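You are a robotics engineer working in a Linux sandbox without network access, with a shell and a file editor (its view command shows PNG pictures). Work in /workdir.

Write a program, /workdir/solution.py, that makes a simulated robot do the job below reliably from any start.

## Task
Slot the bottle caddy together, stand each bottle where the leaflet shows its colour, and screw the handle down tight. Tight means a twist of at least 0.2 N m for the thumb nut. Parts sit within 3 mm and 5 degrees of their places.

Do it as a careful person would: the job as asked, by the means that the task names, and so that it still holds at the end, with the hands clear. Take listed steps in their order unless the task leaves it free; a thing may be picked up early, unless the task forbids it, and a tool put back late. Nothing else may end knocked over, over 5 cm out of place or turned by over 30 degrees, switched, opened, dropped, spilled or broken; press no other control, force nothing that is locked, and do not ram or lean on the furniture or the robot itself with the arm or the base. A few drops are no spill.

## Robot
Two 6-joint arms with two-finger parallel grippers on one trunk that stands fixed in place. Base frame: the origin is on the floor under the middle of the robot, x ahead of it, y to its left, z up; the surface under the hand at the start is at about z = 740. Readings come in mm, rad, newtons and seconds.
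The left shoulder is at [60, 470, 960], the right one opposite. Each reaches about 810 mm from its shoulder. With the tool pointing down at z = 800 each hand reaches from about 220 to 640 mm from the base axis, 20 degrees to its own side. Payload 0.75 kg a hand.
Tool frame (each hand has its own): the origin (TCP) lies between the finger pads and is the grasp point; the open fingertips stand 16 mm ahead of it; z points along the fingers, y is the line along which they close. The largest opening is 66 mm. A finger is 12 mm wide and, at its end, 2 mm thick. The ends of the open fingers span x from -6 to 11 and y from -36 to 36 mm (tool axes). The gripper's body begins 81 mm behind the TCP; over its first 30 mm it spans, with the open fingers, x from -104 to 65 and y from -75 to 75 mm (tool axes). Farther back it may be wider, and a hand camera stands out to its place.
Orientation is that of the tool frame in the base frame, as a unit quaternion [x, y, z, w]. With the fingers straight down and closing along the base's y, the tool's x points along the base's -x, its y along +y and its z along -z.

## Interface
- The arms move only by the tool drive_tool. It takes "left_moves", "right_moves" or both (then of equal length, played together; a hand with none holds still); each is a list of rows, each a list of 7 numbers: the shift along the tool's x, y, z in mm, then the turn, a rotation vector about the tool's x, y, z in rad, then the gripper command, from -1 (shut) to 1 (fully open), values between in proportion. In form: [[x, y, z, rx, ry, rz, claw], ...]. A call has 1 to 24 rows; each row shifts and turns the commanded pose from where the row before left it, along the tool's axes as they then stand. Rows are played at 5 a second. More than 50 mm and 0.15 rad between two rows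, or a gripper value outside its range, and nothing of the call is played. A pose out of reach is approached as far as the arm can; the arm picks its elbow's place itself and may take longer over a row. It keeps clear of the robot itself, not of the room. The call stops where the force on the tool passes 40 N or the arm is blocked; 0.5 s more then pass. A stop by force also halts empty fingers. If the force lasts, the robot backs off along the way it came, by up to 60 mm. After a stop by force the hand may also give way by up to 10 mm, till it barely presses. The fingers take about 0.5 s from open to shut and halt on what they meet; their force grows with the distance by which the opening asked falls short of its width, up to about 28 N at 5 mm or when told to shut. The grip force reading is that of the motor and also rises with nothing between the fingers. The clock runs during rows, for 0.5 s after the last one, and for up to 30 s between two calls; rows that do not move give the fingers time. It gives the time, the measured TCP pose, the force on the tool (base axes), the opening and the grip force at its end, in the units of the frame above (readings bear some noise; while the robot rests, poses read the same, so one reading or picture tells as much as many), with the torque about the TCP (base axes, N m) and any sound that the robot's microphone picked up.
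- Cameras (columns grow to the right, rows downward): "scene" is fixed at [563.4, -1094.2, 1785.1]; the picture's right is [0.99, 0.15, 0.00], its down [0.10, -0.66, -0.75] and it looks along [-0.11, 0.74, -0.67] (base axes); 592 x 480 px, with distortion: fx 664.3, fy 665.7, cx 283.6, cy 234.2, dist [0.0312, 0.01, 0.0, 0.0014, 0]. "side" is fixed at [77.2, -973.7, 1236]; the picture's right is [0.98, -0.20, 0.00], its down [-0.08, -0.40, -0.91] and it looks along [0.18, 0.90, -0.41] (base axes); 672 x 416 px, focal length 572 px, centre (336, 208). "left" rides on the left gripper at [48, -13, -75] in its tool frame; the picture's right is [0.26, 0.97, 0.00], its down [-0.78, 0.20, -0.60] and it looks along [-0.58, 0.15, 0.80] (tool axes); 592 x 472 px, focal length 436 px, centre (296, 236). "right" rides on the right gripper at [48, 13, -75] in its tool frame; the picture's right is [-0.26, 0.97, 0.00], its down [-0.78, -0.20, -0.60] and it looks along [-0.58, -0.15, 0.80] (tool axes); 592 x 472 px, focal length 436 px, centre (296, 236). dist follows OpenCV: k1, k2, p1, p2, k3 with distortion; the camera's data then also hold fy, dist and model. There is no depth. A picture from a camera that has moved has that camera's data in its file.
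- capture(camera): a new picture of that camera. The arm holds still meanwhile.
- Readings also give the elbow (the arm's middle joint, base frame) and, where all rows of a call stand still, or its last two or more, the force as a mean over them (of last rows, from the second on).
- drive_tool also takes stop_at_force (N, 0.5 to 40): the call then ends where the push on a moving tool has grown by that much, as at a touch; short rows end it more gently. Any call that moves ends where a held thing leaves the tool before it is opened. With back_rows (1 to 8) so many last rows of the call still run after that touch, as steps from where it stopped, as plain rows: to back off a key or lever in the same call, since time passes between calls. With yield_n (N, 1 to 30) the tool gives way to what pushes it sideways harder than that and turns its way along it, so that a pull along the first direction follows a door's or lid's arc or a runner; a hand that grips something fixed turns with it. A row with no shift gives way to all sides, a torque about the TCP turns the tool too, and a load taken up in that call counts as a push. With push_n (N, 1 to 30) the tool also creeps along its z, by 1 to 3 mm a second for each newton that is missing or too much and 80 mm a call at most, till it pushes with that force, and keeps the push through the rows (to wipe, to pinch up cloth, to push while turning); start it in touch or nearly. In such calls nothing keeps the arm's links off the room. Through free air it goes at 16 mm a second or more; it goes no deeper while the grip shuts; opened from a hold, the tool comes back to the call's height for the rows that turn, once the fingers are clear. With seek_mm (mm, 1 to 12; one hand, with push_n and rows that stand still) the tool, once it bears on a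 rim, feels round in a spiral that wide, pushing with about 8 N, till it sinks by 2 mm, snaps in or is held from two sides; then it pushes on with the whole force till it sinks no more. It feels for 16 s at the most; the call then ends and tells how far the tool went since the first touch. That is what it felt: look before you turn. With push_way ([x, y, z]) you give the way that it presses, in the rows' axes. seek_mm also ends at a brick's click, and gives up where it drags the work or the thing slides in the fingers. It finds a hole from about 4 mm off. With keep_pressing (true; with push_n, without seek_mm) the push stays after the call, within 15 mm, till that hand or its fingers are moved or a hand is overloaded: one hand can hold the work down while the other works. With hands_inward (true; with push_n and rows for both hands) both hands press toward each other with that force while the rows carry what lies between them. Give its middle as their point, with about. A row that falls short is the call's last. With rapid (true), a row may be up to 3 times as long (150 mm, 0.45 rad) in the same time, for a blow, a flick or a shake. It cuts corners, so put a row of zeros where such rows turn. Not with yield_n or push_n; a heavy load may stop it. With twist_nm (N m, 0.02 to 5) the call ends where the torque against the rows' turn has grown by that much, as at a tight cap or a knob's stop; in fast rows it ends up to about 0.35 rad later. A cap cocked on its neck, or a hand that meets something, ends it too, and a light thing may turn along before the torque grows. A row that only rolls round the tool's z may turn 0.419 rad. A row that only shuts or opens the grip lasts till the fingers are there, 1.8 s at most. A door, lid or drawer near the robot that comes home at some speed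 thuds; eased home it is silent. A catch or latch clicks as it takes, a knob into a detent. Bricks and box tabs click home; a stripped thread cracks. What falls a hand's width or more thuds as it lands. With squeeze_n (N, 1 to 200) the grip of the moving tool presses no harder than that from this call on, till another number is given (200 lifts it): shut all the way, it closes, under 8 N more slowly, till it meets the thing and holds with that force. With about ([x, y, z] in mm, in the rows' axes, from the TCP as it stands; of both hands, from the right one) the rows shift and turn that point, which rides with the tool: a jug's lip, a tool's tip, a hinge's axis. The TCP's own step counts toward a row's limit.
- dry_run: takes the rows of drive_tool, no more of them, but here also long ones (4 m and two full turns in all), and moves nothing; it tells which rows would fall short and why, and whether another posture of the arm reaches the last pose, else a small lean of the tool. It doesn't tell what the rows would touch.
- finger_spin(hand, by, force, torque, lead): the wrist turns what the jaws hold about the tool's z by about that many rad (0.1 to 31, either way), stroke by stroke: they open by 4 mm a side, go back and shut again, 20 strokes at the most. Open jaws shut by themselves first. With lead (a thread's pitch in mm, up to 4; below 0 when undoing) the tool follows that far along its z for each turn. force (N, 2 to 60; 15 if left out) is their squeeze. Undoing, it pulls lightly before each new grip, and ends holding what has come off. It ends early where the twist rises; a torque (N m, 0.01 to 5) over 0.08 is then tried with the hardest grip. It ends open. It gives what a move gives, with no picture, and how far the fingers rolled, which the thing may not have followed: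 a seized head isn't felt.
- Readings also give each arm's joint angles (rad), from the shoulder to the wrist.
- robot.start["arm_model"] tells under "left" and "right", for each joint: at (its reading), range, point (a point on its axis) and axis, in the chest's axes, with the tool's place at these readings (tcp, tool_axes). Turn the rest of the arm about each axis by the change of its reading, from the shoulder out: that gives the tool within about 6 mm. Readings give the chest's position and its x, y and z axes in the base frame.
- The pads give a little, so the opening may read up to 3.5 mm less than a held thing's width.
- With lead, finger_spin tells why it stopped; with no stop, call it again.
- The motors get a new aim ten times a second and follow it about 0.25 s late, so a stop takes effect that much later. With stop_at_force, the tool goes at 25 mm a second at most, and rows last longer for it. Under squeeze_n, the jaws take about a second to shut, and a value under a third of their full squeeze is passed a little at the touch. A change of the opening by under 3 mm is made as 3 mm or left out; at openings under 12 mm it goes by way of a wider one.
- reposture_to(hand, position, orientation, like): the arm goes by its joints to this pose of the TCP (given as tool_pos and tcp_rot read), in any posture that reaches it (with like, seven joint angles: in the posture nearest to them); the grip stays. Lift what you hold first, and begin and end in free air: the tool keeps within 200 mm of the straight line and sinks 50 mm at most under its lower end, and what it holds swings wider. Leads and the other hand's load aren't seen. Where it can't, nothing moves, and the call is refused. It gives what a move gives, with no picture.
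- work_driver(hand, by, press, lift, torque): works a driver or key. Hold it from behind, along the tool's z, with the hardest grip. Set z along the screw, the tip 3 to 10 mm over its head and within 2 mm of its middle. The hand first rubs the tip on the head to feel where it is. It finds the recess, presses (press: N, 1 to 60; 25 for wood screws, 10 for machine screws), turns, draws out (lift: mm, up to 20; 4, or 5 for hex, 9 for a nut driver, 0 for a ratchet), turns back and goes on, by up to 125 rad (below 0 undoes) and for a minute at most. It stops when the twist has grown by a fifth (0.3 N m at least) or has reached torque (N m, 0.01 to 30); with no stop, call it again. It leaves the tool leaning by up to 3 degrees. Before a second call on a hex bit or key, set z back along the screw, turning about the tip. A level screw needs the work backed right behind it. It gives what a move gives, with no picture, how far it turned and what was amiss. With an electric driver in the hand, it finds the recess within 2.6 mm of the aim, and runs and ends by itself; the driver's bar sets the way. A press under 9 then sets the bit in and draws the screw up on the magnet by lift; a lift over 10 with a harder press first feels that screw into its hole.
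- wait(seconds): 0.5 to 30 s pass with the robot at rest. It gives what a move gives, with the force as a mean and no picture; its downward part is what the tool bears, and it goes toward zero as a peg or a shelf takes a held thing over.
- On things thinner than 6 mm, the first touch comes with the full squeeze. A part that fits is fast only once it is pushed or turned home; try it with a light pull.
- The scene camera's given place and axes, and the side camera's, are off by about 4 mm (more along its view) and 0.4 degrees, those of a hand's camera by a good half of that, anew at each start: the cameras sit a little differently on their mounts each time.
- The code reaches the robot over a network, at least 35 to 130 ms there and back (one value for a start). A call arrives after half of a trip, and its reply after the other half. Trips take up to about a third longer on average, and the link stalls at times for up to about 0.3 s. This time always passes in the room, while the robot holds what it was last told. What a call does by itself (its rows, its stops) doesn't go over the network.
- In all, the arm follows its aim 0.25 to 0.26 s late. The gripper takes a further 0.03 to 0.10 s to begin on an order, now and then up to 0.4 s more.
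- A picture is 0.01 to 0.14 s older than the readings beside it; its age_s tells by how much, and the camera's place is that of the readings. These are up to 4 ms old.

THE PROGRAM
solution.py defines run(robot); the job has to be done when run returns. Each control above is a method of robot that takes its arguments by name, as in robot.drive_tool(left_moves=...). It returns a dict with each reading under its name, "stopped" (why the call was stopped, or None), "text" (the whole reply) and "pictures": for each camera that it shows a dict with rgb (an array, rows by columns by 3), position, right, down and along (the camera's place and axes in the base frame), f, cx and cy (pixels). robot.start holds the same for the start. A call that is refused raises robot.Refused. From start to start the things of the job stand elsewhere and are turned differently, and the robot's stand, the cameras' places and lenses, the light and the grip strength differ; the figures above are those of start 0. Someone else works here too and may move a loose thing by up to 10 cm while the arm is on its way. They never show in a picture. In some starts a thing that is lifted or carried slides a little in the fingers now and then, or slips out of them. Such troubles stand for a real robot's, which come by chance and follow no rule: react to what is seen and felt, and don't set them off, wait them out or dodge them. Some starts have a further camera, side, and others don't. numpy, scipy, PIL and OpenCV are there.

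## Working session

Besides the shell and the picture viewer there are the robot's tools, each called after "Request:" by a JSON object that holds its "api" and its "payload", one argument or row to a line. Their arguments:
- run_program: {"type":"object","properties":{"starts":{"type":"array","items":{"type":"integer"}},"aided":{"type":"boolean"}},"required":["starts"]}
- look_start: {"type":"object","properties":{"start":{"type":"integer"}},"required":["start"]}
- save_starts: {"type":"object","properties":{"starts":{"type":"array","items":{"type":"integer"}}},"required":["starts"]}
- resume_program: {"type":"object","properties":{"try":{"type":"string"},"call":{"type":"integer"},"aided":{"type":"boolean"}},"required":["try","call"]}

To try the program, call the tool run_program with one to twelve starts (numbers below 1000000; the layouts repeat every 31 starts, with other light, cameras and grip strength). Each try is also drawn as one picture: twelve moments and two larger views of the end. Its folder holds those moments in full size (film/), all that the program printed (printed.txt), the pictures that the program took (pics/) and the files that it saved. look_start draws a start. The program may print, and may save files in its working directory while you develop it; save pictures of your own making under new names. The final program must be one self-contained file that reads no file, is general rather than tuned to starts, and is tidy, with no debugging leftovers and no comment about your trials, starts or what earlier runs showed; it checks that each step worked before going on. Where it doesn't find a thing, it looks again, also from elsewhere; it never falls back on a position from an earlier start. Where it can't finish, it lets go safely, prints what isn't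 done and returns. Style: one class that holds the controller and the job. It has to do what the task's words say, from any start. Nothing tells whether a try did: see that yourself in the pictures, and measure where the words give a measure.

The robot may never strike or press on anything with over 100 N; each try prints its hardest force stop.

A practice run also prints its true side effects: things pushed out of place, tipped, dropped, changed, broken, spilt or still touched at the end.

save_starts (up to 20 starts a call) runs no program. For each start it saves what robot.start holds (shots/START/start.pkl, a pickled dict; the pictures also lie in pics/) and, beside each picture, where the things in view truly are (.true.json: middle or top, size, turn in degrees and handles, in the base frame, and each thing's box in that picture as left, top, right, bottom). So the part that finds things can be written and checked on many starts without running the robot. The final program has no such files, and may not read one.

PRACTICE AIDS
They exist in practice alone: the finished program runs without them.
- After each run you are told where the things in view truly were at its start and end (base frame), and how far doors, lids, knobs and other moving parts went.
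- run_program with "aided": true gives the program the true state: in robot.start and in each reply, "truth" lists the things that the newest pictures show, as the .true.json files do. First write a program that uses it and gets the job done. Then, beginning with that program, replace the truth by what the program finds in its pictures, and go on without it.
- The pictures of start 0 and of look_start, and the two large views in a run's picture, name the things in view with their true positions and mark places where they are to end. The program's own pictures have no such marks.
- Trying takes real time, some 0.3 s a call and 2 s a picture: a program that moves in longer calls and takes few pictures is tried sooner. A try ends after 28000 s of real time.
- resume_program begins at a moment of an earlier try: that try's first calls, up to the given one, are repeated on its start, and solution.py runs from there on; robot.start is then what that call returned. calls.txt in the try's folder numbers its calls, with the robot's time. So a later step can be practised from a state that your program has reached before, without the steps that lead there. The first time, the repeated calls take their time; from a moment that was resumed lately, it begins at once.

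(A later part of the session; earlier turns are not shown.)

```bash
cd /workdir && cat src/a_geometry.py; grep -n "def rearing" -A22 src/*.py; grep -n "def lies" -A5 src/*.py; grep -n "def tightness" -A6 src/*.py
```

```text
"""Slots the bottle caddy together, fills it as the leaflet shows, and screws the handle down.

The hand cameras match shape models to their pictures. One Kalman filter holds the places of all
things together with the errors of both arms, so that each look improves both. Lengths are in mm.
"""
from contextlib import suppress
from functools import cache
from itertools import permutations, product
from types import SimpleNamespace

import cv2
import numpy as np
from numpy.linalg import inv, norm
from scipy.interpolate import PchipInterpolator
from scipy.ndimage import gaussian_filter1d, map_coordinates
from scipy.sparse.csgraph import dijkstra
from scipy.spatial import ConvexHull
from scipy.spatial.transform import Rotation

TABLE = 740.0
HANDS = ("left", "right")
OTHER = {"left": "right", "right": "left"}
SIDE = {"left": 1, "right": -1}
JOINT_SIGNS = {"left": np.array([-1, 1, 1, -1, 1, -1]), "right": np.ones(6)}
UPPER_ARM, ELBOW_BEND, FOREARM, HAND = np.hypot(59.55, 300), np.arctan2(59.55, 300), 300.0, 199.7
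JOINT_LOW = np.array([-2.2, -1.3, 0.42, -2.6, 0.2, -2.96])
JOINT_HIGH = np.array([2.2, 1.22, 2.75, 2.6, 2.14, 2.96])
STIFFNESS = np.array([43.0, 290, 200, 12, 130, 10])
OPENING = 66.0
DEG = np.pi / 180
UP = np.array([0.0, 0, 1])


# ---------------------------------------------------------------- poses and kinematics

def pose(x=0.0, y=0.0, z=0.0, yaw=0.0, pitch=0.0, roll=0.0):
    """The pose at a place, turned about z, then about its own y, then about its own x."""
    (cz, cy, cx), (sz, sy, sx) = np.cos([yaw, pitch, roll]), np.sin([yaw, pitch, roll])
    return np.array([[cz * cy, cz * sy * sx - sz * cx, cz * sy * cx + sz * sx, x],
                     [sz * cy, sz * sy * sx + cz * cx, sz * sy * cx - cz * sx, y],
                     [-sy, cy * sx, cy * cx, z],
                     [0, 0, 0, 1]])


def pose_of(turn, place):
    out = np.eye(4)
    out[:3, :3], out[:3, 3] = turn, place
    return out


def step_pose(step):
    """The pose after a shift step[:3] and a turn by the rotation vector step[3:]."""
    return pose_of(Rotation.from_rotvec(step[3:]).as_matrix(), step[:3])


def step_between(first, second):
    change = inv(first) @ second
    return np.r_[change[:3, 3], Rotation.from_matrix(change[:3, :3]).as_rotvec()]


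def stride(first, second):
    step = step_between(first, second)
    return max(norm(step[:3]), 300 * norm(step[3:]))


def blend(first, second, part):
    return first @ step_pose(step_between(first, second) * part)


def raised(at, height):
    return pose(z=height) @ at


def carry(at, points):
    return np.asarray(points) @ at[:3, :3].T + at[:3, 3]


def heading(at):
    return np.arctan2(at[1, 0], at[0, 0])


def tilt(at):
    return np.arccos(np.clip(at[2, 2], -1, 1))


def lies(at):
    return tilt(at) > 1


def wrap(angle, period=2 * np.pi):
    return (angle + period / 2) % period - period / 2


def unit(vectors):
    return vectors / (norm(vectors, axis=-1, keepdims=True) + 1e-12)


def adjoint(at):
    """Takes a small step in a pose's own axes to a twist about the origin."""
    turn = at[:3, :3]
    return np.block([[turn, np.cross(at[:3, 3], turn.T).T], [np.zeros((3, 3)), turn]])


def pointing(yaw, lean=0.0, roll=0.0):
    """A tool that points down with its camera facing yaw, its fingers leaning that way by lean."""
    return pose(yaw=yaw, pitch=-lean, roll=roll) @ pose(pitch=np.pi)


def shoulder(hand):
    return pose(60, 470 * SIDE[hand], 960)


def links(root, q):
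    """The frame at each joint, from the shoulder at root out, and last the tool."""
    base = root @ pose(yaw=q[0])
    upper = base @ pose(pitch=q[1] + ELBOW_BEND)
    fore = upper @ pose(z=UPPER_ARM, pitch=q[2] - ELBOW_BEND)
    rolled = fore @ pose(z=FOREARM, yaw=q[3])
    wrist = rolled @ pose(pitch=q[4])
    return base, upper, fore, rolled, wrist, wrist @ pose(z=HAND, yaw=q[5])


def forward(root, q):
    return links(root, q)[5]


def joint_twists(root, q):
    frames = links(root, q)
    axes = np.array([frame[:3, axis] for frame, axis in zip(frames, (2, 1, 1, 2, 1, 2))])
    return np.hstack([np.cross([frame[:3, 3] for frame in frames], axes), axes]).T


def inverse(root, tool):
    """Joint angles for a tool pose; beyond reach they stretch the arm toward it."""
    tool = inv(root) @ tool
    wrist = tool[:3, 3] - HAND * tool[:3, 2]
    bend = np.arccos(np.clip((wrist @ wrist - UPPER_ARM ** 2 - FOREARM ** 2) / (2 * UPPER_ARM * FOREARM), -1, 1))
    swing = np.arctan2(wrist[1], wrist[0])
    rise = (np.arctan2(np.hypot(wrist[0], wrist[1]), wrist[2])
            - np.arctan2(FOREARM * np.sin(bend), UPPER_ARM + FOREARM * np.cos(bend)))
    rest = pose(yaw=swing, pitch=rise + bend)[:3, :3].T @ tool[:3, :3]
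    return np.array([swing, rise - ELBOW_BEND, bend + ELBOW_BEND, np.arctan2(rest[1, 2], rest[0, 2]),
                     np.arccos(np.clip(rest[2, 2], -1, 1)), np.arctan2(rest[2, 1], -rest[2, 0])])


def slack(q):
    """How far the joint angles stay inside their working range."""
    return min((q - JOINT_LOW).min(), (JOINT_HIGH - q).min())


def lead(q, way, force=np.zeros(3), load=0.0):
    """How far the joints' commands have to lead for weight, a load's weight, friction and a force of the tool."""
    root = np.eye(4)
    place = forward(root, q)[:3, 3]
    reach, burden = norm(place[:2]), 1 + 0.095 * load
    weight = np.array([0, 0.039 * reach, 9, 0, 0, 0]) * burden
    friction = np.array([1.5, 0.028 * reach * burden, 8, 2, 4, 2.5])
    return (way * friction - weight + joint_twists(root, q).T @ np.r_[force, np.cross(place, force)] / STIFFNESS) / 1000


def outreach(root, at):
    return norm(at[..., :2, 3] - root[:2, 3], axis=-1)


def eased(length):
    """The parts of the way at each row of a move that starts and ends gently, by at most 1 / length a row."""
    count = int(length) + min(3, 1 + int(2 * length))
    speeds = np.minimum(np.minimum(np.arange(1, count + 1), np.arange(count, 0, -1)), 2.5)
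    return np.cumsum(speeds) / speeds.sum()


src/d_filter.py:117:def rearing(at, slide):
src/d_filter.py-118-    """The poses of a fallen bottle as it is drawn along by slide, its neck raised, and tipped up over its heel."""
src/d_filter.py-119-    heel = pose(*at[:2, 3], TABLE - 1, np.arctan2(at[1, 2], at[0, 2]))
src/d_filter.py-120-    stages = [(0, 90), (0, 80), *((slide, angle) for angle in range(75, -1, -15))]
src/d_filter.py-121-    poses = np.array([heel @ pose(shift, pitch=angle * DEG) @ pose(-28) for shift, angle in stages])
src/d_filter.py-122-    return poses @ pose(yaw=heading(inv(poses[0]) @ at))
src/d_filter.py-123-
src/d_filter.py-124-
src/d_filter.py-125-def awkwardness(q):
src/d_filter.py-126-    """What a posture costs for being near the joints' limits."""
src/d_filter.py-127-    room = np.minimum(q - JOINT_LOW, JOINT_HIGH - q)
src/d_filter.py-128-    if room.min() < 0.01:
src/d_filter.py-129-        return np.inf
src/d_filter.py-130-    return (((0.35 - np.delete(room, 2)).clip(0) / 0.15) ** 2).sum() + 0.05 * q[3:] @ q[3:]
src/d_filter.py-131-
src/d_filter.py-132-
src/d_filter.py-133-def tightness(gap):
src/d_filter.py-134-    return (max(25 - gap, 0) / 9) ** 2 + 7 * max(5 - gap, 0) if gap > 0.5 else np.inf
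src/d_filter.py-135-
src/d_filter.py-136-
src/d_filter.py-137-def crampedness(kind, at, obstacles):
src/d_filter.py-138-    """What each grip and turn costs for the room that an open hand has with a thing at a pose."""
src/d_filter.py-139-    return np.array([[tightness(clearance(hand_parts("left", at @ turn @ grip, HANDLING[kind].opening), obstacles, 25))
src/a_geometry.py:86:def lies(at):
src/a_geometry.py-87-    return tilt(at) > 1
src/a_geometry.py-88-
src/a_geometry.py-89-
src/a_geometry.py-90-def wrap(angle, period=2 * np.pi):
src/a_geometry.py-91-    return (angle + period / 2) % period - period / 2
src/d_filter.py:133:def tightness(gap):
src/d_filter.py-134-    return (max(25 - gap, 0) / 9) ** 2 + 7 * max(5 - gap, 0) if gap > 0.5 else np.inf
src/d_filter.py-135-
src/d_filter.py-136-
src/d_filter.py-137-def crampedness(kind, at, obstacles):
src/d_filter.py-138-    """What each grip and turn costs for the room that an open hand has with a thing at a pose."""
src/d_filter.py-139-    return np.array([[tightness(clearance(hand_parts("left", at @ turn @ grip, HANDLING[kind].opening), obstacles, 25))
```

```bash
cd /workdir && cat src/f_motion.py; cat dev/mk.py; cat dev/res.py | head -80; ls dev runs/052_start351/pics | tail -130 | tr '\n' ' '
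```

```text
    # ------------------------------------------------------------ moving

    def drive(self, hand, aims, turn=0.147, **options):
        """Plays commanded poses as rows, and tells whether all of them were played."""
        arm, rows = self.arms[hand], []
        for aim in aims:
            step = step_between(arm.aim, aim)
            for left in range(int(max(norm(step[:3]) / 49, norm(step[3:]) / turn)) + 1, 0, -1):
                step = step_between(arm.aim, aim) / left
                step = np.r_[step[:3].round(1), step[3:].round(4)]
                arm.aim = arm.aim @ step_pose(step)
                rows.append([*step.tolist(), arm.claw])
        for first in range(0, len(rows), 24):
            self.reading = self.robot.drive_tool(**{f"{hand}_moves": rows[first:first + 24]}, **options)
            if self.reading["stopped"] or "out of reach" in self.reading["text"]:
                self.synchronise(hand)
                self.check_load(hand)
                return False
        return True

    def load(self, hand):
        return HANDLING[self.arms[hand].held.kind].weight if self.arms[hand].held else 0.0

    def presses(self, hand):
        return norm(self.reading[f"{hand}_contact_force"]) > 10

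    def synchronise(self, hand):
        """Makes the commanded pose known where it is in doubt, by sending the arm to where it is."""
        arm, q = self.arms[hand], self.joints(hand)
        aim = forward(shoulder(hand), q - arm.lag + lead(q, 0, load=self.load(hand)))
        arm.aim, arm.goal, arm.way, arm.synced = forward(shoulder(hand), q), q, np.zeros(6), False
        with suppress(self.robot.Refused):
            self.reading = self.robot.reposture_to(
                hand=hand, position=aim[:3, 3].tolist(), like=list(self.reading[f"{hand}_joint angles"]),
                orientation=Rotation.from_matrix(aim[:3, :3]).as_quat().tolist())
            arm.aim, arm.synced = aim, True

    def follow(self, hand, path, push=None, **options):
        """Leads an arm along true joint angles, allowing for sag and friction, and tells whether it got there.

        With push, the force that the tool is to exert, the move is taken to be in contact.
        """
        arm, aims = self.arms[hand], []
        arm.came_from = self.joints(hand)
        for q in path:
            q = q - self.error(hand, q)
            arm.way, arm.goal = np.clip(arm.way + (q - arm.goal) / 0.003, -1, 1), q
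            ahead = lead(q, arm.way, np.zeros(3) if push is None else push, self.load(hand))
            aims.append(forward(shoulder(hand), q + ahead + arm.way * arm.stick - arm.lag))
        done = self.drive(hand, aims + aims[-1:], **options)
        if done and push is None:
            if (arm.held or self.presses(hand)) and norm((forward(arm.root, path[-1]) - self.tool(hand))[:3, 3]) > 15:
                self.synchronise(hand)
                return False
            self.trim(hand)
        return done

    def trim(self, hand):
        """Learns the sag and the friction of the joints that were being pulled along when an arm came to rest."""
        arm, q = self.arms[hand], self.joints(hand)
        pulled = (np.abs(arm.way) > 0.9) & (((q - arm.came_from) * arm.way > 0.003) | ((arm.goal - q) * arm.way > 0))
        change = (q - arm.goal) * pulled * (0.45 if np.abs(q - arm.came_from).max() < 0.4 else 0.2)
        change *= not self.presses(hand)
        arm.lag = np.clip(arm.lag + 0.6 * change, -0.04, 0.04)
        arm.stick = np.clip(arm.stick - 0.4 * change * arm.way, -0.008, 0.012)
        arm.goal = q

    def move(self, hand, targets, step=15.0, push=None, **options):
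        """Takes the tool along straight lines to a pose or through several, by about step in each row."""
        arm = self.arms[hand]
        poses = [self.tool(hand, arm.goal), *np.reshape(targets, (-1, 4, 4))]
        marks = np.cumsum([0, *(stride(*pair) + 1e-6 for pair in zip(poses, poses[1:]))])
        parts = np.interp(eased(marks[-1] / step) * marks[-1], marks, range(len(poses))).clip(0, len(poses) - 1.000001)
        path = [blend(*poses[int(part):int(part) + 2], part % 1) for part in parts]
        return self.follow(hand, [inverse(arm.root, tool) for tool in path], push, **options)

    def roll(self, hand, angle, step=0.4, **options):
        """Turns the last joint alone to an angle, by about step in each row, and tells whether it got there."""
        arm = self.arms[hand]
        aims = [arm.aim @ pose(yaw=part * (angle - arm.goal[5])) for part in eased(abs(angle - arm.goal[5]) / step)]
        done = self.drive(hand, aims, 0.41, **options)
        if done:
            arm.goal = np.r_[self.joints(hand)[:5], angle]
        return done

    def set_claw(self, hand, width):
        arm, claw = self.arms[hand], 2 * width / OPENING - 1
        if arm.claw != claw:
            arm.claw = claw
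            self.drive(hand, [arm.aim] * 2)

    def obstacles(self, but=()):
        return [(shape_of("room"), np.eye(4), -5),
                *((thing.shape, self.where(thing), 0) for thing in self.known() if thing not in but)]

    def laden(self, hand, q, width=None):
        """The parts of an arm beyond the elbow at true joint angles, with its load, or empty at some width."""
        arm = self.arms[hand]
        parts = arm_parts(hand, arm.root, q, width or self.width(hand))[1:]
        return [*parts, (arm.held.shape, parts[-1][1] @ arm.held.local)] if arm.held and not width else parts

    def room(self, hand, q, obstacles, enough, width=None):
        """The clearance, up to enough, of a laden arm. The robot keeps clear of its body by the angles as read."""
        as_read = arm_parts(hand, shoulder(hand), q - self.arms[hand].offset, width or self.width(hand))[1:]
        from_body = clearance(as_read, [(shape_of("room"), np.eye(4), 5)], enough)
        return clearance(self.laden(hand, q, width), obstacles, from_body)

    def waypoints(self, hand, start, goal):
        """Postures above the direct way and nearer to the shoulder, through which a route may lead."""
        arm, nodes = self.arms[hand], []
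        for part in (0, 0.33, 0.67, 1):
            tool = forward(arm.root, start + part * (goal - start))
            if arm.held and arm.held.kind in BOTTLES:
                tool[:3, :3] = (pose(yaw=heading(tool @ arm.held.local)) @ inv(arm.held.local))[:3, :3]
            inward = unit((arm.root - tool)[:2, 3])
            for rise, back in product((0, 45, 100, 170, 260), (0, 40, 100, 190)):
                nodes.append(inverse(arm.root, pose(*back * inward, rise) @ tool))
        return [q for q in nodes if slack(q) > 0.03]

    def route(self, hand, goal, berth):
        """Postures between which straight moves of the joints lead to the goal, clear of all things.

        Away from its ends the route keeps the given berth, and it never dips much below them.
        """
        arm = self.arms[hand]
        start = self.true_joints(hand, arm.goal)
        lowest = min(carry(at, shape.corners)[:, 2].min() for q in (start, goal) for shape, at in self.laden(hand, q))
        obstacles = [(shape_of("table"), np.eye(4), np.clip(lowest - TABLE - 60, 0, 230)),
                     *self.obstacles([arm.held]), *((shape, at, 18) for shape, at in self.parts(OTHER[hand]))]
        ends = [(forward(arm.root, q)[:3, 3], self.room(hand, q, obstacles, 30)) for q in (start, goal)]
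        bottle = arm.held and arm.held.kind in BOTTLES
        slant = bottle and max(tilt(forward(arm.root, q) @ arm.held.local) for q in (start, goal)) + 12 * DEG
        far = max(arm.reach, *(outreach(arm.root, forward(arm.root, q)) for q in (start, goal))) + 5

        def clear(q):
            tool = forward(arm.root, q)
            if bottle and (tilt(tool @ arm.held.local) > slant or outreach(arm.root, tool) > far):
                return False
            need = min(berth, *(gap - 3 + (berth / 70) ** 2 * norm(tool[:3, 3] - place) for place, gap in ends))
            return self.room(hand, q, obstacles, need + 1) > need

        def passable(first, second):
            count = int(self.span(hand, first, second) / 14) + 2
            return all(clear(first + (second - first) * k / count) for k in self.rng.permutation(count - 1) + 1)
        if ends[1][1] < 0 or slack(goal) < -0.05:
            return None
        if passable(start, goal):
            return [start, goal]
        nodes = [start, goal, *filter(clear, self.waypoints(hand, start, goal))]
        costs = np.array([[norm((first - second) * [5, 5, 4, 2, 2, 1]) + 1 for first in nodes] for second in nodes])
        checked = set()
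        while len(checked) < 1500:
            before, path = dijkstra(costs, indices=1, return_predecessors=True)[1], [0]
            while path[-1] not in (1, -9999):
                path.append(before[path[-1]])
            if path[-1] != 1:
                break
            for edge in set(zip(path, path[1:])) - checked:
                checked.add(edge)
                if not passable(nodes[edge[0]], nodes[edge[1]]):
                    costs[edge] = costs[edge[::-1]] = np.inf
                    break
            else:
                return [nodes[index] for index in path]
        return None

    def span(self, hand, first, second):
        """About how far the hand goes between two postures, its turn included."""
        tools = [forward(self.arms[hand].root, first + part * (second - first)) for part in (0, 0.5, 1)]
        return stride(*tools[:2]) + stride(*tools[1:])

    def try_travel(self, hand, target):
        """Takes the tool to a pose through free air, and tells whether there is a way."""
        arm = self.arms[hand]
        if not arm.synced:
            self.synchronise(hand)
        goal = inverse(arm.root, target)
        path = self.route(hand, goal, 22) or self.route(hand, goal, 10) or []
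        for first, second in zip(path, path[1:]):
            arm.way_out = None
            parts = eased(self.span(hand, first, second) / (18 if self.load(hand) > 1 else 28 if arm.held else 42))
            if not self.follow(hand, [first + part * (second - first) for part in parts]):
                raise RuntimeError(f"the {hand} arm was stopped on its way")
        return bool(path)

    def travel(self, hand, target):
        if not self.try_travel(hand, target):
            raise RuntimeError(f"the {hand} arm finds no clear way")

    def rest(self, hand):
        target = pose(250, 450 * SIDE[hand], 1100) @ pointing(0)
        if not self.arms[hand].held and norm(step_between(self.tool(hand), target) * IN_MM) > 40:
            self.try_travel(hand, target)

    def vantages(self, hand, sights, beside=(), distances=(240, 320, 400), leans=(-20, 0, 20, 40)):
        """Tool poses from which a camera learns most about things at given poses, the best first."""
        arm, view, options = self.arms[hand], self.blank_view(hand, None), []
        view.parts += beside
        obstacles = [(shape_of("table"), np.eye(4), 20), *self.obstacles(),
                     *((shape, at, 18) for shape, at in view.parts)]
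        sights = [(thing.shape, at, self.scenery(view, [thing])) for thing, at in sights]
        target = carry(sights[0][1], sights[0][0].middle)
        for yaw, lean, away in product(range(0, 360, 15), leans, distances):
            tool = pointing(yaw * DEG, lean * DEG)
            eye = tool @ arm.eye
            tool[:3, 3] = target - away * (eye[:3, 2] - 0.15 * eye[:3, 1]) - eye[:3, 3]
            q, back = inverse(arm.root, tool), inv(tool @ arm.eye)
            if slack(q) > 0.15 and self.room(hand, q, obstacles, 30) >= 30:
                doubt = 0.1 * awkwardness(q)
                for shape, at, scenery in sights:
                    blockers = [(other, back @ place, margin) for other, place, margin in scenery]
                    gain = in_picture(view, *edge_samples(view, shape, back @ at, blockers), back @ at)[2] / IN_MM
                    doubt += np.trace(inv(0.03 * gain.T @ gain + np.eye(6) / 9))
                options.append((doubt, tool))
        return [tool for _, tool in sorted(options, key=lambda option: option[0])]

    def face(self, hand, sights, **options):
        """Takes a free hand to where it sees some things well, and tells whether there is such a place."""
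        self.set_claw(hand, OPENING)
        return any(self.try_travel(hand, tool) for tool in self.vantages(hand, sights, **options)[:4])
"""mk.py [extra.py ...]: builds solution.py from src plus dev extras"""
import os,sys
src=''.join(open('/workdir/src/'+f).read() for f in sorted(os.listdir('/workdir/src')) if f.endswith('.py'))
for f in sys.argv[1:]: src+='\n\n'+open('/workdir/dev/'+f).read()
compile(src,'solution','exec');open('/workdir/solution.py','w').write(src);print(len(src.splitlines()),'lines')
"""res.py run (lookindex|statefile) main.py|code : builds solution.py that resumes from a frozen state"""
import sys,glob,pickle,base64,zlib,subprocess,os
d=glob.glob(f'/workdir/runs/{sys.argv[1]}*')[0];f=open(d+'/looks.pkl','rb');start=pickle.load(f)
if sys.argv[2].isdigit():
    for i in range(int(sys.argv[2])+1): l=pickle.load(f)
    state,call=l['state'],l['call']-1
else:
    n=glob.glob(d+f'/state_{sys.argv[2]}*')[0];state=open(n,'rb').read();call=int(os.path.basename(n).split('_')[1])
code=open(sys.argv[3]).read() if sys.argv[3].endswith('.py') else 'def GO(c):\n    '+sys.argv[3].replace('\\n','\n    ')
start.pop('truth',None)
open('/workdir/dev/m_res.py','w').write(f"RESUME=({base64.b64encode(pickle.dumps(start))!r},{base64.b64encode(state)!r},{call})\n{code}\nMAIN=GO\n")
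subprocess.run(['python','/workdir/dev/mk.py','dbg.py','m_res.py']);print('resume',os.path.basename(d),'call',call)
544_right.json 544_right.png 546_left.json 546_left.png 547_right.json 547_right.png 549_left.json 549_left.png 550_right.json 550_right.png 552_left.json 552_left.png 553_right.json 553_right.png 556_left.json 556_left.png 557_right.json 557_right.png 563_right.json 563_right.png 565_right.json 565_right.png 567_right.json 567_right.png 569_right.json 569_right.png 571_right.json 571_right.png 573_right.json 573_right.png 575_right.json 575_right.png 578_left.json 578_left.png 580_left.json 580_left.png 582_left.json 582_left.png 584_left.json 584_left.png 586_left.json 586_left.png 588_left.json 588_left.png 590_left.json 590_left.png 593_left.json 593_left.png 595_left.json 595_left.png 597_left.json 597_left.png 599_left.json 599_left.png 602_left.json 602_left.png 604_left.json 604_left.png 606_left.json 606_left.png 609_right.json 609_right.png 611_right.json 611_right.png 613_right.json 613_right.png 615_right.json 615_right.png 617_right.json 617_right.png 619_right.json 619_right.png 621_right.json 621_right.png 624_right.json 624_right.png 626_right.json 626_right.png 628_right.json 628_right.png 630_right.json 630_right.png 633_right.json 633_right.png 635_right.json 635_right.png 637_right.json 637_right.png 640_left.json 640_left.png 642_left.json 642_left.png 644_left.json 644_left.png 646_left.json 646_left.png 648_left.json 648_left.png 650_left.json 650_left.png 652_left.json 652_left.png 655_left.json 655_left.png 657_left.json 657_left.png 659_left.json 659_left.png 661_left.json 661_left.png 663_left.json 663_left.png 665_left.json 665_left.png 667_left.json 667_left.png 670_right.json 670_right.png 672_right.json 672_right.png 674_right.json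 674_right.png 676_right.json 676_right.png 678_right.json 678_right.png 680_right.json 680_right.png 682_right.json 682_right.png 
```

```bash
cd /workdir && cat dev/dbg.py; cat dev/lk.py; cat dev/py; ls dev | tr '\n' ' '; ls runs/052_start351/pics/*.png | sed 's/.*\///' | tr '\n' ' ' | cut -c1500-3400
```

```text
import pickle, io, time, zlib, base64, traceback
np.set_printoptions(precision=1, suppress=True, linewidth=200, legacy='1.25')
KINDS = ("frame", "stand", "leaflet", *BOARDS, *BOTTLES, "handle", "nut")
class Pk(pickle.Pickler):
    def persistent_id(s, o):
        if isinstance(o, SimpleNamespace) and hasattr(o, 'planes'): return [k for k in KINDS if shape_of(k) is o][0]
class Un(pickle.Unpickler):
    def persistent_load(s, k): return shape_of(k)
def freeze(c):
    b = io.BytesIO(); d = {k: v for k, v in vars(c).items() if k in ('rng', 'covariance', 'arms', 'things', 'frame', 'stand', 'leaflet', 'cells', 'table', 'site', 'seats', 'snags', 'venture', 'stand_moved')}
    d['reading'] = {k: v for k, v in c.reading.items() if k not in ('pictures', 'arm_model', 'truth')}
    Pk(b).dump(d); return zlib.compress(b.getvalue())
def thaw(c, b): vars(c).update(Un(io.BytesIO(zlib.decompress(b))).load())
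class Spy:
    def __init__(s, robot):
        s.robot, s.start, s.Refused, s.n, s.out, s.pic, s.truth = robot, robot.start, robot.Refused, 0, open('log.txt', 'w'), None, None
    def say(s, *a): print(f'[{s.n}]', *a, file=s.out, flush=True)
    def __getattr__(s, name):
        def call(**k):
            r = getattr(s.robot, name)(**k); s.n += 1
            if name == 'capture': s.pic = r['pictures'][k['camera']]; s.truth = r.get('truth')
            else:
                h = k.get('hand') or ('left' if 'left_moves' in k else 'right')
                extra = [l for l in r['text'].split('\n') if not l.startswith(('left_', 'right_', 't:', 'chest', 'left joints', 'right joints', 'stops so', 'stopped in'))]
                s.say('   ', name[:6], h[0], len(k.get(h + '_moves', [])), {a: b for a, b in k.items() if a not in ('left_moves', 'right_moves', 'hand', 'position', 'orientation', 'like')} or '',
                      f"t{r['t']:.0f}", np.array(r[h + '_tool_pos']), 'F', np.array(r[h + '_contact_force']), 'Mz', r[h + '_moment'][2], 'g', r[h + '_grip_force'], 'w', r[h + '_width'], 'STOP ' + str(r['stopped']) if r['stopped'] else '', ' | '.join(extra)[:400])
            return r
        return call
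class Debug(Caddy):
    def __init__(s, robot):
        robot = Spy(robot)
        if RESUME: now = robot.start; robot.start = pickle.loads(base64.b64decode(RESUME[0])); robot.n = RESUME[2]
        Caddy.__init__(s, robot)
        if RESUME: thaw(s, base64.b64decode(RESUME[1])); s.reading = {**s.reading, **now}
        s.say = s.robot.say; s.looks = open('looks.pkl', 'wb'); s.count = 0; s.notes = []
        pickle.dump({k: v for k, v in robot.start.items() if k != 'pictures'} | {'pictures': {h: {**p, 'rgb': p['rgb'][:, :, :0]} for h, p in robot.start['pictures'].items() if h in HANDS}}, s.looks)
    def drive(s, hand, aims, *p, **k):
        q0 = s.joints(hand); ok = Caddy.drive(s, hand, aims, *p, **k); a = s.arms[hand]
        with open('moves.pkl', 'ab') as f: pickle.dump(dict(call=s.robot.n, hand=hand, q0=q0, q=s.joints(hand), cmd=np.array([inverse(shoulder(hand), x) for x in aims]), goal=a.goal, way=a.way, lag=a.lag, held=a.held and a.held.kind, ok=ok, F=s.reading[hand + '_contact_force'], push=s.pushing), f)
        return ok
    pushing = 'claw'
    def follow(s, hand, path, push=None, **k):
        s.pushing = push; r = Caddy.follow(s, hand, path, push, **k); s.pushing = 'claw'; return r
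    def snap(s, hand):
        state = freeze(s); v = Caddy.snap(s, hand); p = s.robot.pic
        pickle.dump(dict(hand=hand, call=s.robot.n, state=state, truth=s.robot.truth, pic={**p, 'rgb': cv2.imencode('.png', p['rgb'])[1]}), s.looks); s.looks.flush()
        v.number = s.count; s.count += 1; return v
    def look(s, hand):
        before = {t.slot: s.where(t) for t in s.known()}; s.notes = []; v = Caddy.look(s, hand); held = [a.held for a in s.arms.values() if a.held]
        s.say(f'  look#{v.number} {hand[0]}', ' '.join(s.notes), '| moved', [f"{t.kind[:3]}{step_between(before[t.slot], s.where(t)) * IN_MM}" for t in s.known() if t.slot in before and (t in held or norm(step_between(before[t.slot], s.where(t)) * IN_MM) > 2.5)]); return v
    def compare(s, v, t, *a, **k):
        r = Caddy.compare(s, v, t, *a, **k)
        if r and (s.last is None or r.fit > s.last.fit): s.last = r
        return r
    last = None
    def study(s, v, t):
        s.last = None; ok = Caddy.study(s, v, t)
        if s.last and (s.last.count > 40 or ok): s.notes.append(f"{'' if ok else '!'}{t.kind[:3]}{100 * s.last.fit:.0f}/{100 * s.last.colour:.0f}")
        return ok
    def misfit(s, t, at):
        r = Caddy.misfit(s, t, at); s.say('  misfit', t.kind, f'h{at[2, 3] - 740:.0f}', np.array(r), f'tilt {tilt(s.where(t)) / DEG:.1f}'); return r
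def traced(name):
    def method(s, *a, **k):
        def show(x):
            if hasattr(x, 'grip'): return f"{x.thing.kind}{x.thing.slot} {x.hand} lean{np.degrees(np.arcsin(np.clip(norm(x.grip[:2, 2]), 0, 1))):.0f} cost{x.cost:.0f} at{s.where(x.thing)[:2, 3]}"
            if hasattr(x, 'kind'): return f"{x.kind}{s.where(x)[:3, 3] if x.local is not None else ''}"
            return x if isinstance(x, str) else ''
        s.say(name.upper(), *map(show, a))
        if name in ('recover', 'fill', 'park', 'drag', 'screw', 'deliver', 'make_workplace', 'centre', 'retrieve', 'hand_over'): open(f'state_{s.robot.n}_{name}.bin', 'wb').write(freeze(s))
        try: r = getattr(Caddy, name)(s, *a, **k)
        except RuntimeError as e: s.say(name, 'RAISED', e); raise
        if name == 'twist': TW.append(r)
        if r is not None: s.say(name, '->', r)
        return r
    if hasattr(Caddy, name): setattr(Debug, name, method)
for name in ('survey', 'fill', 'park', 'pick', 'deliver', 'drag', 'stand_up', 'find', 'screw', 'make_workplace', 'centre', 'recover', 'twist', 'draw_out_stand', 'retrieve', 'hand_over', 'bring', 'take_hold'): traced(name)
def report(c):
    c.robot.capture(camera='scene'); T = c.robot.truth
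    out = []
    for seat in c.seats:
        if seat.thing and seat.kind in BOTTLES:
            e = (seat.thing.local - seat.local)[:2, 3]; x = f'{e[0]:.1f},{e[1]:.1f}'
            if T:
                f = [t for t in T if 'frame' in t['name']][0]; F = pose(*f['centre'][:2], 740, heading(c.where(c.frame)) + wrap(f['yaw'] * DEG - heading(c.where(c.frame)), np.pi))
                d = min(((carry(inv(F), t['centre']) - seat.local[:3, 3])[:2] for t in T if seat.kind in t['name']), key=norm, default=[99, 99]); x += f'|{d[0]:.1f},{d[1]:.1f}'
            out.append(x)
    print('bottles', '  '.join(out), 'twists', TW)
TW = []
def run(robot):
    c = Debug(robot); t0 = time.process_time()
    try: MAIN(c)
    except Exception as e: t = '/'.join(f'{f.name}:{f.lineno}' for f in traceback.extract_tb(e.__traceback__)[2:] if f.name != 'method') + ' ' + repr(e); print(t); c.say(t)
    finally:
        open('state_end.bin', 'wb').write(freeze(c)); report(c); print('calls', c.robot.n, 'looks', c.count, 'cpu', round(time.process_time() - t0))
MAIN = lambda c: c.work()
RESUME = None
from off import *
exec(open('/workdir/dev/dbg.py').read());np.set_printoptions(precision=2)
class Stub:
    Refused=KeyError
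    def capture(s,camera): return {'pictures':{camera:s.pic}}
def looks(run):
    f=open((glob.glob(f'/workdir/runs/{run}*/looks.pkl')+glob.glob(f'/workdir/dev/keep/{run}*/looks.pkl'))[0],'rb');out=[]
    try:
        while 1: out.append(pickle.load(f))
    except (EOFError,pickle.UnpicklingError): pass
    r=Stub();r.start=out[0];return r,out[1:]
def at(r,l):
    c=Caddy(r);thaw(c,l['state'] if isinstance(l,dict) else open(l,'rb').read())
    if isinstance(l,dict): r.pic={**l['pic'],'rgb':cv2.imdecode(l['pic']['rgb'],1)}
    return c
def show(r,l,sc=1,learn=True):
    c=at(r,l);v=c.look(l['hand']) if learn else c.snap(l['hand']);v.rgb=r.pic['rgb']
    return c,draw(v,[x for x in (c.compare(v,t) for t in c.known() if t.kind!='leaflet') if x],sc)
def overlay(c,v,items,sc=1,crop=None):
    im=cv2.resize(v.rgb[:,:,::-1].copy(),None,fx=sc,fy=sc,interpolation=cv2.INTER_CUBIC);back=inv(c.camera(v))
    for shape,a,col in items:
        p,_=edge_samples(v,shape,back@a,[])
        for u in project(v,carry(back@a,p)): cv2.circle(im,tuple(((u+.5)*sc).astype(int)),1 if sc>=2 else 0,col,-1)
    return cv2.rotate(im,cv2.ROTATE_180)
def peek(r,l,kinds):
    c=at(r,l);v=c.look(l['hand']);v.rgb=r.pic['rgb'];return overlay(c,v,[(t.shape,c.where(t),(255,0,255)) for t in c.known(*kinds)])
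#!/bin/bash
cd /workdir/dev; PYTHONPATH=/workdir/dev:$PYTHONPATH python "$@"
all.sh an1.py an2.py an3.py an4.py an5.py an6.py an7.py base0.py bo.py body.pkl brief.sh bs.py bt.py col.pkl col.py cover.py crop.py dbg.py dims.py dz.py e_motion.old ed.py endcheck.py f2.py f3.py fake.py fb.py fc.py fd.py fd.sh fit1.pkl fit1.py fit2.pkl fit2.py fitb.py fitn.py front.pkl geo0.py keep lay.py leaf.pkl lg.sh lk.py m0.pkl m1.pkl m2.pkl m4.pkl m5.pkl m6.pkl m_b.py m_drop.py m_n.py m_p.py m_q.py m_res.py m_survey.py mk.py off.py p1.py p2.py p3.py p4.py p5.py p6.py p7.py p8.py p_body.py p_lift.py py rect.py res.py resc.py s1.py s2.py sheet.py solution_v7.py solution_v8.py src_bak1 src_bak2 src_bak3 src_bak4 src_bak5 src_bak6 src_bak7 src_bak8 st.py stress.py t1.py t10.py t11.py t12.py t13.py t14.py t15.py t16.py t17.py t18.py t19.py t2.py t20.py t3.pkl t3.py t4.pkl t4.py t5.py t6.py t7.py t8.py t9.py tab.py tabs tb0.py tb1.py tb2.py top.py tr.py truth.pkl wd.py g 308_left.png 310_right.png 311_left.png 313_right.png 314_left.png 317_right.png 318_left.png 322_left.png 327_left.png 332_right.png 333_left.png 335_right.png 336_left.png 338_right.png 339_left.png 342_right.png 343_left.png 345_right.png 346_left.png 349_right.png 350_left.png 355_left.png 363_left.png 366_left.png 370_right.png 378_right.png 382_right.png 386_left.png 394_left.png 397_left.png 401_right.png 405_right.png 410_left.png 411_right.png 413_left.png 414_right.png 416_left.png 417_right.png 419_left.png 420_right.png 422_left.png 423_right.png 425_left.png 426_right.png 428_left.png 429_right.png 431_left.png 432_right.png 435_left.png 436_right.png 439_right.png 444_right.png 449_left.png 450_right.png 452_left.png 453_right.png 455_left.png 456_right.png 458_left.png 459_right.png 461_left.png 462_right.png 466_left.png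 467_right.png 471_right.png 475_right.png 483_right.png 485_right.png 487_right.png 489_right.png 492_right.png 494_right.png 496_right.png 498_right.png 500_right.png 502_right.png 504_right.png 507_right.png 509_right.png 512_left.png 514_left.png 516_left.png 519_left.png 521_left.png 523_left.png 525_left.png 529_right.png 534_right.png 537_left.png 538_right.png 540_left.png 541_right.png 543_left.png 544_right.png 546_left.png 547_right.png 549_left.png 550_right.png 552_left.png 553_right.png 556_left.png 557_right.png 563_right.png 565_right.png 567_right.png 569_right.png 571_right.png 573_right.png 575_right.png 578_left.png 580_left.png 582_left.png 584_left.png 586_left.png 588_left.png 590_left.png 593_left.png 595_left.png 597_left.png 599_left.png 602_left.png 604_left.png 606_left.png 609_right.png 611_right.png 613_right.png 615_right.png 617_right.png 619_right.png 621_right.png 624_right.png 626_right.png 628_right.png 630_right.png 633_right.png 635_right.png 637_right.png 640_left.png 642_left.png 644_left.png 646
```

```bash
cd /workdir && cat src/e_looking.py
```

```text
    # ------------------------------------------------------------ looking

    def blank_view(self, hand, q):
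        picture = self.robot.start["pictures"][hand]
        view = SimpleNamespace(hand=hand, q=q, size=picture["rgb"].shape[:2], focal=picture["f"],
                               centre=np.array([picture["cx"], picture["cy"]]) - 0.5, width=self.width(hand))
        view.mask = finger_mask(view, self.arms[hand].eye, view.width)
        view.parts = self.parts(OTHER[hand])
        return view

    def snap(self, hand):
        arm = self.arms[hand]
        picture = self.robot.capture(camera=hand)["pictures"][hand]
        view = self.blank_view(hand, inverse(shoulder(hand), self.camera_reading(picture) @ inv(arm.mount)))
        develop(view, picture["rgb"])
        tint(view, arm.cast)
        return view

    def camera(self, view):
        return self.tool(view.hand, view.q) @ self.arms[view.hand].eye

    def scenery(self, view, but=()):
        """All that may hide something in a view: shapes, their poses and a margin for each."""
        return ([(shape, at, 3.0) for shape, at in view.parts] + [(shape_of("room"), np.eye(4), 0.0)]
                + [(thing.shape, self.where(thing), 0.0) for thing in self.known() if thing not in but])

    def compare(self, view, thing, extra=0.0, shape=None):
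        """Matches a thing where the filter expects it, give or take extra, and leaves its estimate as it is."""
        self.drift_to(view.hand, view.q)
        if thing.parent == OTHER[view.hand]:
            self.drift_to(thing.parent, self.joints(thing.parent))
        at, sway, camera = self.where(thing), self.sway(thing), self.sway(view.hand, view.q)
        if thing.parent == view.hand:
            at, sway = self.tool(view.hand, view.q) @ thing.local, camera.copy()
            sway[:, thing.slot:thing.slot + 6] = adjoint(at)
        slot, back = self.arms[view.hand].slot, inv(self.camera(view))
        camera[:, slot + 12:slot + 18] = adjoint(self.camera(view))
        gain = inv(adjoint(at)) @ (sway - camera)
        but = [other for other in self.things if other is thing or (shape and other.parent is thing)]
        blockers = [(other, back @ place, margin) for other, place, margin in self.scenery(view, but)]
        spread = gain @ self.covariance @ gain.T + extra
        result = match(view, shape or thing.shape, back @ at, spread, blockers, self.rng)
        if result:
            result.gain, result.extra = gain, extra
            if thing.kind in BOTTLES and thing.parent:
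                result.noise += glass_noise(inv(back @ at)[:3, 3], result.points)
        return result

    def see_fingers(self, view):
        """Finds how the camera really sits on the hand from the edges of both fingers."""
        arm = self.arms[view.hand]
        points = np.vstack([finger_shape(side).marks + [0, side * view.width / 2, 0] for side in (-1, 1)])
        ways = np.vstack([finger_shape(side).mark_ways for side in (-1, 1)])

        def sampler(at):
            inside = (np.abs(project(view, carry(at, points)) - view.centre) < view.centre - 6).all(1)
            return points[inside], unit(np.cross(ways, points - inv(at)[:3, 3]))[inside]
        gain = np.zeros((6, len(self.covariance)))
        gain[:, arm.slot + 12:arm.slot + 18] = -adjoint(arm.eye)
        spread = gain @ self.covariance @ gain.T
        result = match(view, finger_shape(1), inv(arm.eye), spread, [], self.rng, sampler)
        if result and result.fit > 0.55:
            result.gain, result.noise = gain, np.diag(np.square([0.6, 0.2, 0.4, 0.003, 0.003, 0.003]))
            self.absorb(result)
            view.mask = finger_mask(view, arm.eye, view.width)

    @staticmethod
    def astray(thing):
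        """Whether a board or the handle has come to rest in another way than it is kept."""
        if thing.kind not in SLATS or thing.parent or thing.lost:
            return False
        return thing.kind in BOARDS or tilt(thing.local) > 0.15 or thing.local[2, 3] > TABLE + 3

    def play(self, thing):
        """The covariance by which a thing may shift unseen."""
        if thing.parent in HANDS:
            gain = adjoint(inv(thing.local))
            return gain @ GRIPPED @ gain.T
        if self.astray(thing):
            return TUMBLED / 4
        return SLOTTED if thing.parent and thing.kind not in ROUND else resting(thing.kind, 3, 0.03, thing.local)

    def study(self, view, thing):
        """Updates the filter with a thing's match in a view, and tells whether it was seen."""
        best, least, held = self.compare(view, thing), 0.42, thing.parent in HANDS
        if best is None:
            return False
        enough = 40 if held else max(60, 0.2 * len(thing.shape.points))
        for scale in (1, 3, 8) if held else (1, 3):
            if best.count > enough and best.fit < (0.75 if held or self.astray(thing) else 0.55):
                wider = self.compare(view, thing, scale ** 2 * self.play(thing))
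                if wider and wider.count > enough and wider.merit > best.merit + 0.15 * best.fit + 0.02 * scale:
                    best, least = wider, 0.46 + 0.02 * scale
        if best.fit < least or best.colour < (0.1 if best.fit > 0.62 and best.count > 100 else 0.3):
            thing.misses += best.count > 40
            return False
        self.loosen(thing, best.extra)
        thing.misses = 0
        for _ in range(4):
            self.absorb(best)
            best = norm(best.step * IN_MM) > 2.5 and self.compare(view, thing)
            if not best or best.fit < 0.42:
                break
        return True

    def look(self, hand):
        """Takes a picture, learns from all that it shows, and gives the things that were seen."""
        view = self.snap(hand)
        things = sorted(self.known(*HANDLING, "stand"), key=lambda thing: (thing.parent != hand, -thing.shape.radius))
        view.seen = [thing for thing in things if self.study(view, thing)]
        return view

    def free(self, seats, *kinds):
        return [seat for seat in seats if not any(self.at_seat(thing, seat) for thing in self.known(*kinds))]

    def vacancies(self, thing):
        """The free places in the stand and the caddy into which a thing may have dropped."""
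        kinds = BOTTLES if thing.kind in BOTTLES else [thing.kind]
        seats = [seat for seat in (thing.home, *self.seats) if seat and seat.parent and seat.kind in kinds]
        return self.free(seats, *kinds)

    def has_room(self, thing, at):
        """Whether the other things leave room for one at a pose."""
        others = self.obstacles([other for other in self.things if thing in (other, other.parent)])
        return (clearance([(thing.shape, at)], others, 0) > -6
                and all(outreach(at, self.where(twin)) > 15 for twin in self.known(thing.kind) if twin is not thing))

    def tumbles(self, thing, views):
        """Poses, turned any way, at which a dropped thing would explain the paint and the edges in some views."""
        origin, size = pose(*thing.fell_at[:2] - 60 * GRAIN, TABLE - 2), (120, 120, 42)
        points, alike = carry(origin, np.argwhere(np.ones(size)) * GRAIN), likeness(thing.shape.paints[0][0])
        votes, live, sights = np.zeros((2, len(points))), np.nonzero(points[:, 2] > TABLE)[0], []
        for exact, view in product((False, True), views):
            back, scenery = inv(self.camera(view)), self.scenery(view)
            blockers = [(shape, back @ at, margin + 0.5) for shape, at, margin in scenery if exact]
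            seen = live[in_sight(view if exact else unclaimed(view, inv(back), scenery), points[live], back, blockers)]
            fit = alike[lookup(view.colour, project(view, carry(back, points[seen])))]
            votes[:, seen] += np.array([fit, 1 - fit]) * (0.15 if exact else 1)
            live = live[votes[1, live] < 1.5 * votes[0, live] + 2.5]
            if exact:
                shown = np.bincount(seen, minlength=len(points)).astype(np.uint8)
                sights.append((view, back @ origin, shown.reshape(size)))
        cloud = ((votes[0] + 0.3) / (votes.sum(0) + 1)).reshape(size)
        sights.sort(key=lambda sight: -(cloud ** 6 * sight[2]).sum())
        return [origin @ at for at in tumbled_poses(thing.shape, cloud, sights[:8], self.rng)]

    def hunches(self, thing, shape, views):
        """Where a lost thing might be: views that may show the place, and what anchor() needs to put it there."""
        along = thing.local[:3, 0] if thing is self.frame and self.seats else np.zeros(3)
        rests = [np.eye(4), FALLEN] if thing.kind in BOTTLES and self.seats else [np.eye(4)]
        for rest in rests if thing.kind not in BOARDS else ():
            options = []
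            for view in views:
                left = unclaimed(view, self.camera(view), self.scenery(view))
                options += [(score, view, at) for score, at in guesses(left, self.camera(view), shape, rest, self.rng)]
            spread = resting(thing.kind, min(20, 0.2 * thing.shape.radius), 0.15, rest)
            for _, view, at in sorted(options, key=lambda option: -option[0])[:12]:
                yield [view], (None, at @ pose(yaw=np.pi * (at[:3, 0] @ along < 0)) @ rest, spread)
        for seat in self.vacancies(thing):
            yield views, (seat.parent, seat.local, 4 * SLOTTED)
        for at in self.tumbles(thing, views) if thing.kind in SLATS and thing.fell_at is not None else ():
            if thing.kind in BOARDS or at[2, 2] > 0:
                yield views, (None, at, TUMBLED)

    def find(self, thing, views):
        """Searches some views for a thing, and keeps the place for which most of them vote."""
        riders = [(other.shape, other.local) for other in self.things if other.parent is thing is self.stand]
        shape = joined([*riders, (thing.shape, np.eye(4))]) if riders else None
        thing.lost, leads = True, []
        for showing, place in list(self.hunches(thing, shape or thing.shape, views)):
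            self.anchor(thing, *place)
            promises = [self.promise(view, thing, shape) for view in showing]
            if max(promises) > 0:
                leads.append((max(promises), place, [showing[np.argmax(promises)], *views]))
        before = self.memory()
        best, most = None, 0
        for _, place, voters in sorted(leads, key=lambda lead: -lead[0])[:6]:
            self.anchor(thing, *place)
            votes = sum(self.vote(view, thing, shape) for view in voters)
            votes = 0.9 * votes - 1.5 if self.astray(thing) else votes
            if votes > most and (thing.parent or self.has_room(thing, thing.local)):
                best, most = self.memory(), votes
            self.recall(before)
        thing.parent, thing.lost = None, True
        self.recall(best or [])
        return not thing.lost

    def promise(self, view, thing, shape):
        """How well a view fits a thing near where it is supposed to be; 0 if it is not there."""
        result = self.compare(view, thing, shape=shape)
        if (result and result.fit > 0.45 and result.colour > 0.45 and result.count > 0.25 * len(thing.shape.points)
                and (thing.parent or self.has_room(thing, thing.local @ step_pose(result.step)))):
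            return result.merit + 0.05 * np.log(result.count)
        return 0

    def vote(self, view, thing, shape):
        """Over 0 if a view shows a newly found thing, which it then places better; -1 if it should and doesn't."""
        result = self.compare(view, thing, shape=shape)
        if not result or result.count < max(40, 0.15 * len(thing.shape.points)):
            return 0
        if result.fit < 0.42 or result.colour < 0.3:
            return -1
        self.absorb(result)
        return 2 * result.fit - 0.4

    def read_leaflet(self, views):
        for view in views:
            found = self.leaflet.lost and leaflet_dots(view, self.camera(view))
            if found:
                self.anchor(self.leaflet, None, found[0], 0)
                self.cells = found[1]

    def interpret(self, views):
        """Checks what is known against the views of a survey, and searches them for what is not."""
        for kind in ("frame", "leaflet", "stand", *BOARDS, *reversed(BOTTLES), "handle", "nut"):
            if kind == "leaflet":
                self.read_leaflet(views)
                continue
            for thing in self.known(kind):
                thing.misses = 0
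                if not any([self.study(view, thing) for view in views]) and thing.misses and thing.parent is None:
                    thing.lost = True
            for thing in self.things:
                if thing.kind == kind and thing.lost:
                    self.find(thing, views)

    def outlooks(self, hand, places, scatter):
        """Tool poses for a round of a survey, with some from all sides where a missing thing was last held."""
        places = self.rng.normal(places, scatter * np.array([25, 25, 0, 12, 3])) * [1, SIDE[hand], 1, SIDE[hand], 1]
        tools = [pose(x, y, z) @ pointing(yaw * DEG, lean * DEG) for x, y, z, yaw, lean in places]
        for thing in self.things:
            if thing.lost and thing.fell_at is not None:
                tools += [pose(*thing.fell_at[:2], 1010, yaw * DEG) @ pose(-110) @ pointing(0, -12 * DEG)
                          for yaw in self.rng.normal(range(0, 360, 60), 10)]
        return tools

    def survey(self, first=False):
        """Looks over the whole table with both hands, and again from other places while something is missing.

        Later surveys look from somewhat different places, and do without a part till its turn comes.
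        What is still astray may have been mistaken, and is searched for anew.
        """
        for thing in filter(self.astray, self.things):
            thing.lost = True
        views = []
        for places in OUTLOOKS:
            for hand in sorted(HANDS, key=lambda hand: -self.tool(hand)[0, 3]):
                self.rest(OTHER[hand])
                for tool in self.outlooks(hand, places, not first):
                    if self.try_travel(hand, tool):
                        self.set_claw(hand, OPENING)
                        views.append(self.snap(hand))
                if self.table is None:
                    self.calibrate(hand, [view for view in views if view.hand == hand])
            self.interpret(views)
            if len(self.known()) == len(self.things):
                break
        missing = [thing.kind for thing in (self.things if first else (self.frame, self.leaflet)) if thing.lost]
        if missing:
            raise RuntimeError("can't find the " + ", the ".join(missing))
        if self.table is None:
            self.table = self.table_outline(views)

    def calibrate(self, hand, views):
        if not views:
            raise RuntimeError(f"the {hand} hand gets no view of the table")
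        arm = self.arms[hand]
        arm.cast = table_cast(views).astype(np.float32)
        for view in views:
            tint(view, arm.cast)
            self.see_fingers(view)

    def table_outline(self, views):
        """The half planes of the table: the rectangle of straight edges that the views show round the things."""
        marks = np.zeros((0, 3))
        for view in views:
            back = inv(self.camera(view))
            points = on_level(view, inv(back), np.argwhere(view.distance.min(0) == 0)[:, ::-1], TABLE)
            blockers = [(shape, back @ at, 50 if shape is self.leaflet.shape else 8)
                        for shape, at, _ in self.scenery(view)]
            marks = np.r_[marks, points[in_sight(view, points, back, blockers)]]
        feet = np.vstack([carry(self.where(thing), thing.shape.corners) for thing in self.known()])
        sides = np.array([[boundary(marks, feet[feet[:, 2] < TABLE + 20], (angle + quarter) * DEG)
                           for quarter in (180, 270, 0, 90)] for angle in np.arange(-25, 25, 0.5)])
        return sides[sides[:, :, 3].sum(1).argmax(), :, :3]
```

```bash
cd /workdir && cat > /tmp/sh.py <<'E'
import cv2,sys,numpy as np
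d=sys.argv[1];ims=[]
import glob
for n in sys.argv[3:]:
    f=glob.glob(f'/workdir/runs/{d}*/pics/{n}_*.png')[0];im=cv2.rotate(cv2.imread(f),cv2.ROTATE_180);im=cv2.resize(im,None,fx=0.75,fy=0.75);cv2.putText(im,f.split('/')[-1],(5,20),0,0.6,(0,255,255),2);ims.append(im)
c=int(sys.argv[2])
while len(ims)%c: ims.append(ims[0]*0)
cv2.imwrite('/workdir/view/a.png',np.vstack([np.hstack(ims[i:i+c]) for i in range(0,len(ims),c)]))
E
python /tmp/sh.py 052_start351 3 471 475 483 529 534 537 556 557 563 565 567 569; sed -n '425,500p' runs/052_start351/calls.txt | tr '\n' ';' | sed 's/drive_tool/d/g;s/capture/c/g'
```

```text
425 735.5 s d;426 737.7 s d;427 737.7 s c;428 740.3 s d;429 741.5 s d;430 743.5 s d;431 743.5 s c;432 746.6 s d;433 748.1 s d;434 748.9 s reposture_to;435 750.2 s d;436 752.2 s d;437 754.6 s d;438 755.7 s d;439 755.8 s c;440 757.9 s d;441 757.9 s c;442 760.2 s d;443 760.3 s c;444 762.7 s d;445 762.8 s c;446 767.7 s d;447 767.8 s c;448 771.0 s d;449 771.1 s c;450 774.4 s d;451 774.5 s c;452 777.1 s d;453 777.2 s c;454 779.7 s d;455 779.7 s c;456 782.4 s d;457 782.5 s c;458 785.6 s d;459 785.6 s c;460 791.2 s d;461 794.7 s d;462 794.8 s c;463 797.5 s d;464 797.5 s c;465 800.4 s d;466 802.0 s d;467 802.0 s c;468 804.5 s d;469 804.6 s c;470 807.6 s d;471 807.7 s c;472 810.3 s d;473 810.3 s c;474 815.0 s d;475 815.1 s c;476 819.2 s d;477 819.2 s c;478 821.6 s d;479 821.6 s c;480 843.6 s d;481 844.7 s d;482 848.1 s d;483 848.2 s c;484 850.7 s d;485 851.9 s d;486 854.0 s d;487 854.1 s c;488 858.8 s d;489 862.5 s d;490 862.5 s c;491 862.9 s c;492 867.1 s d;493 867.1 s c;494 867.6 s c;495 870.4 s d;496 870.5 s c;497 870.9 s c;498 873.5 s d;499 873.6 s c;500 874.0 s c;
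```

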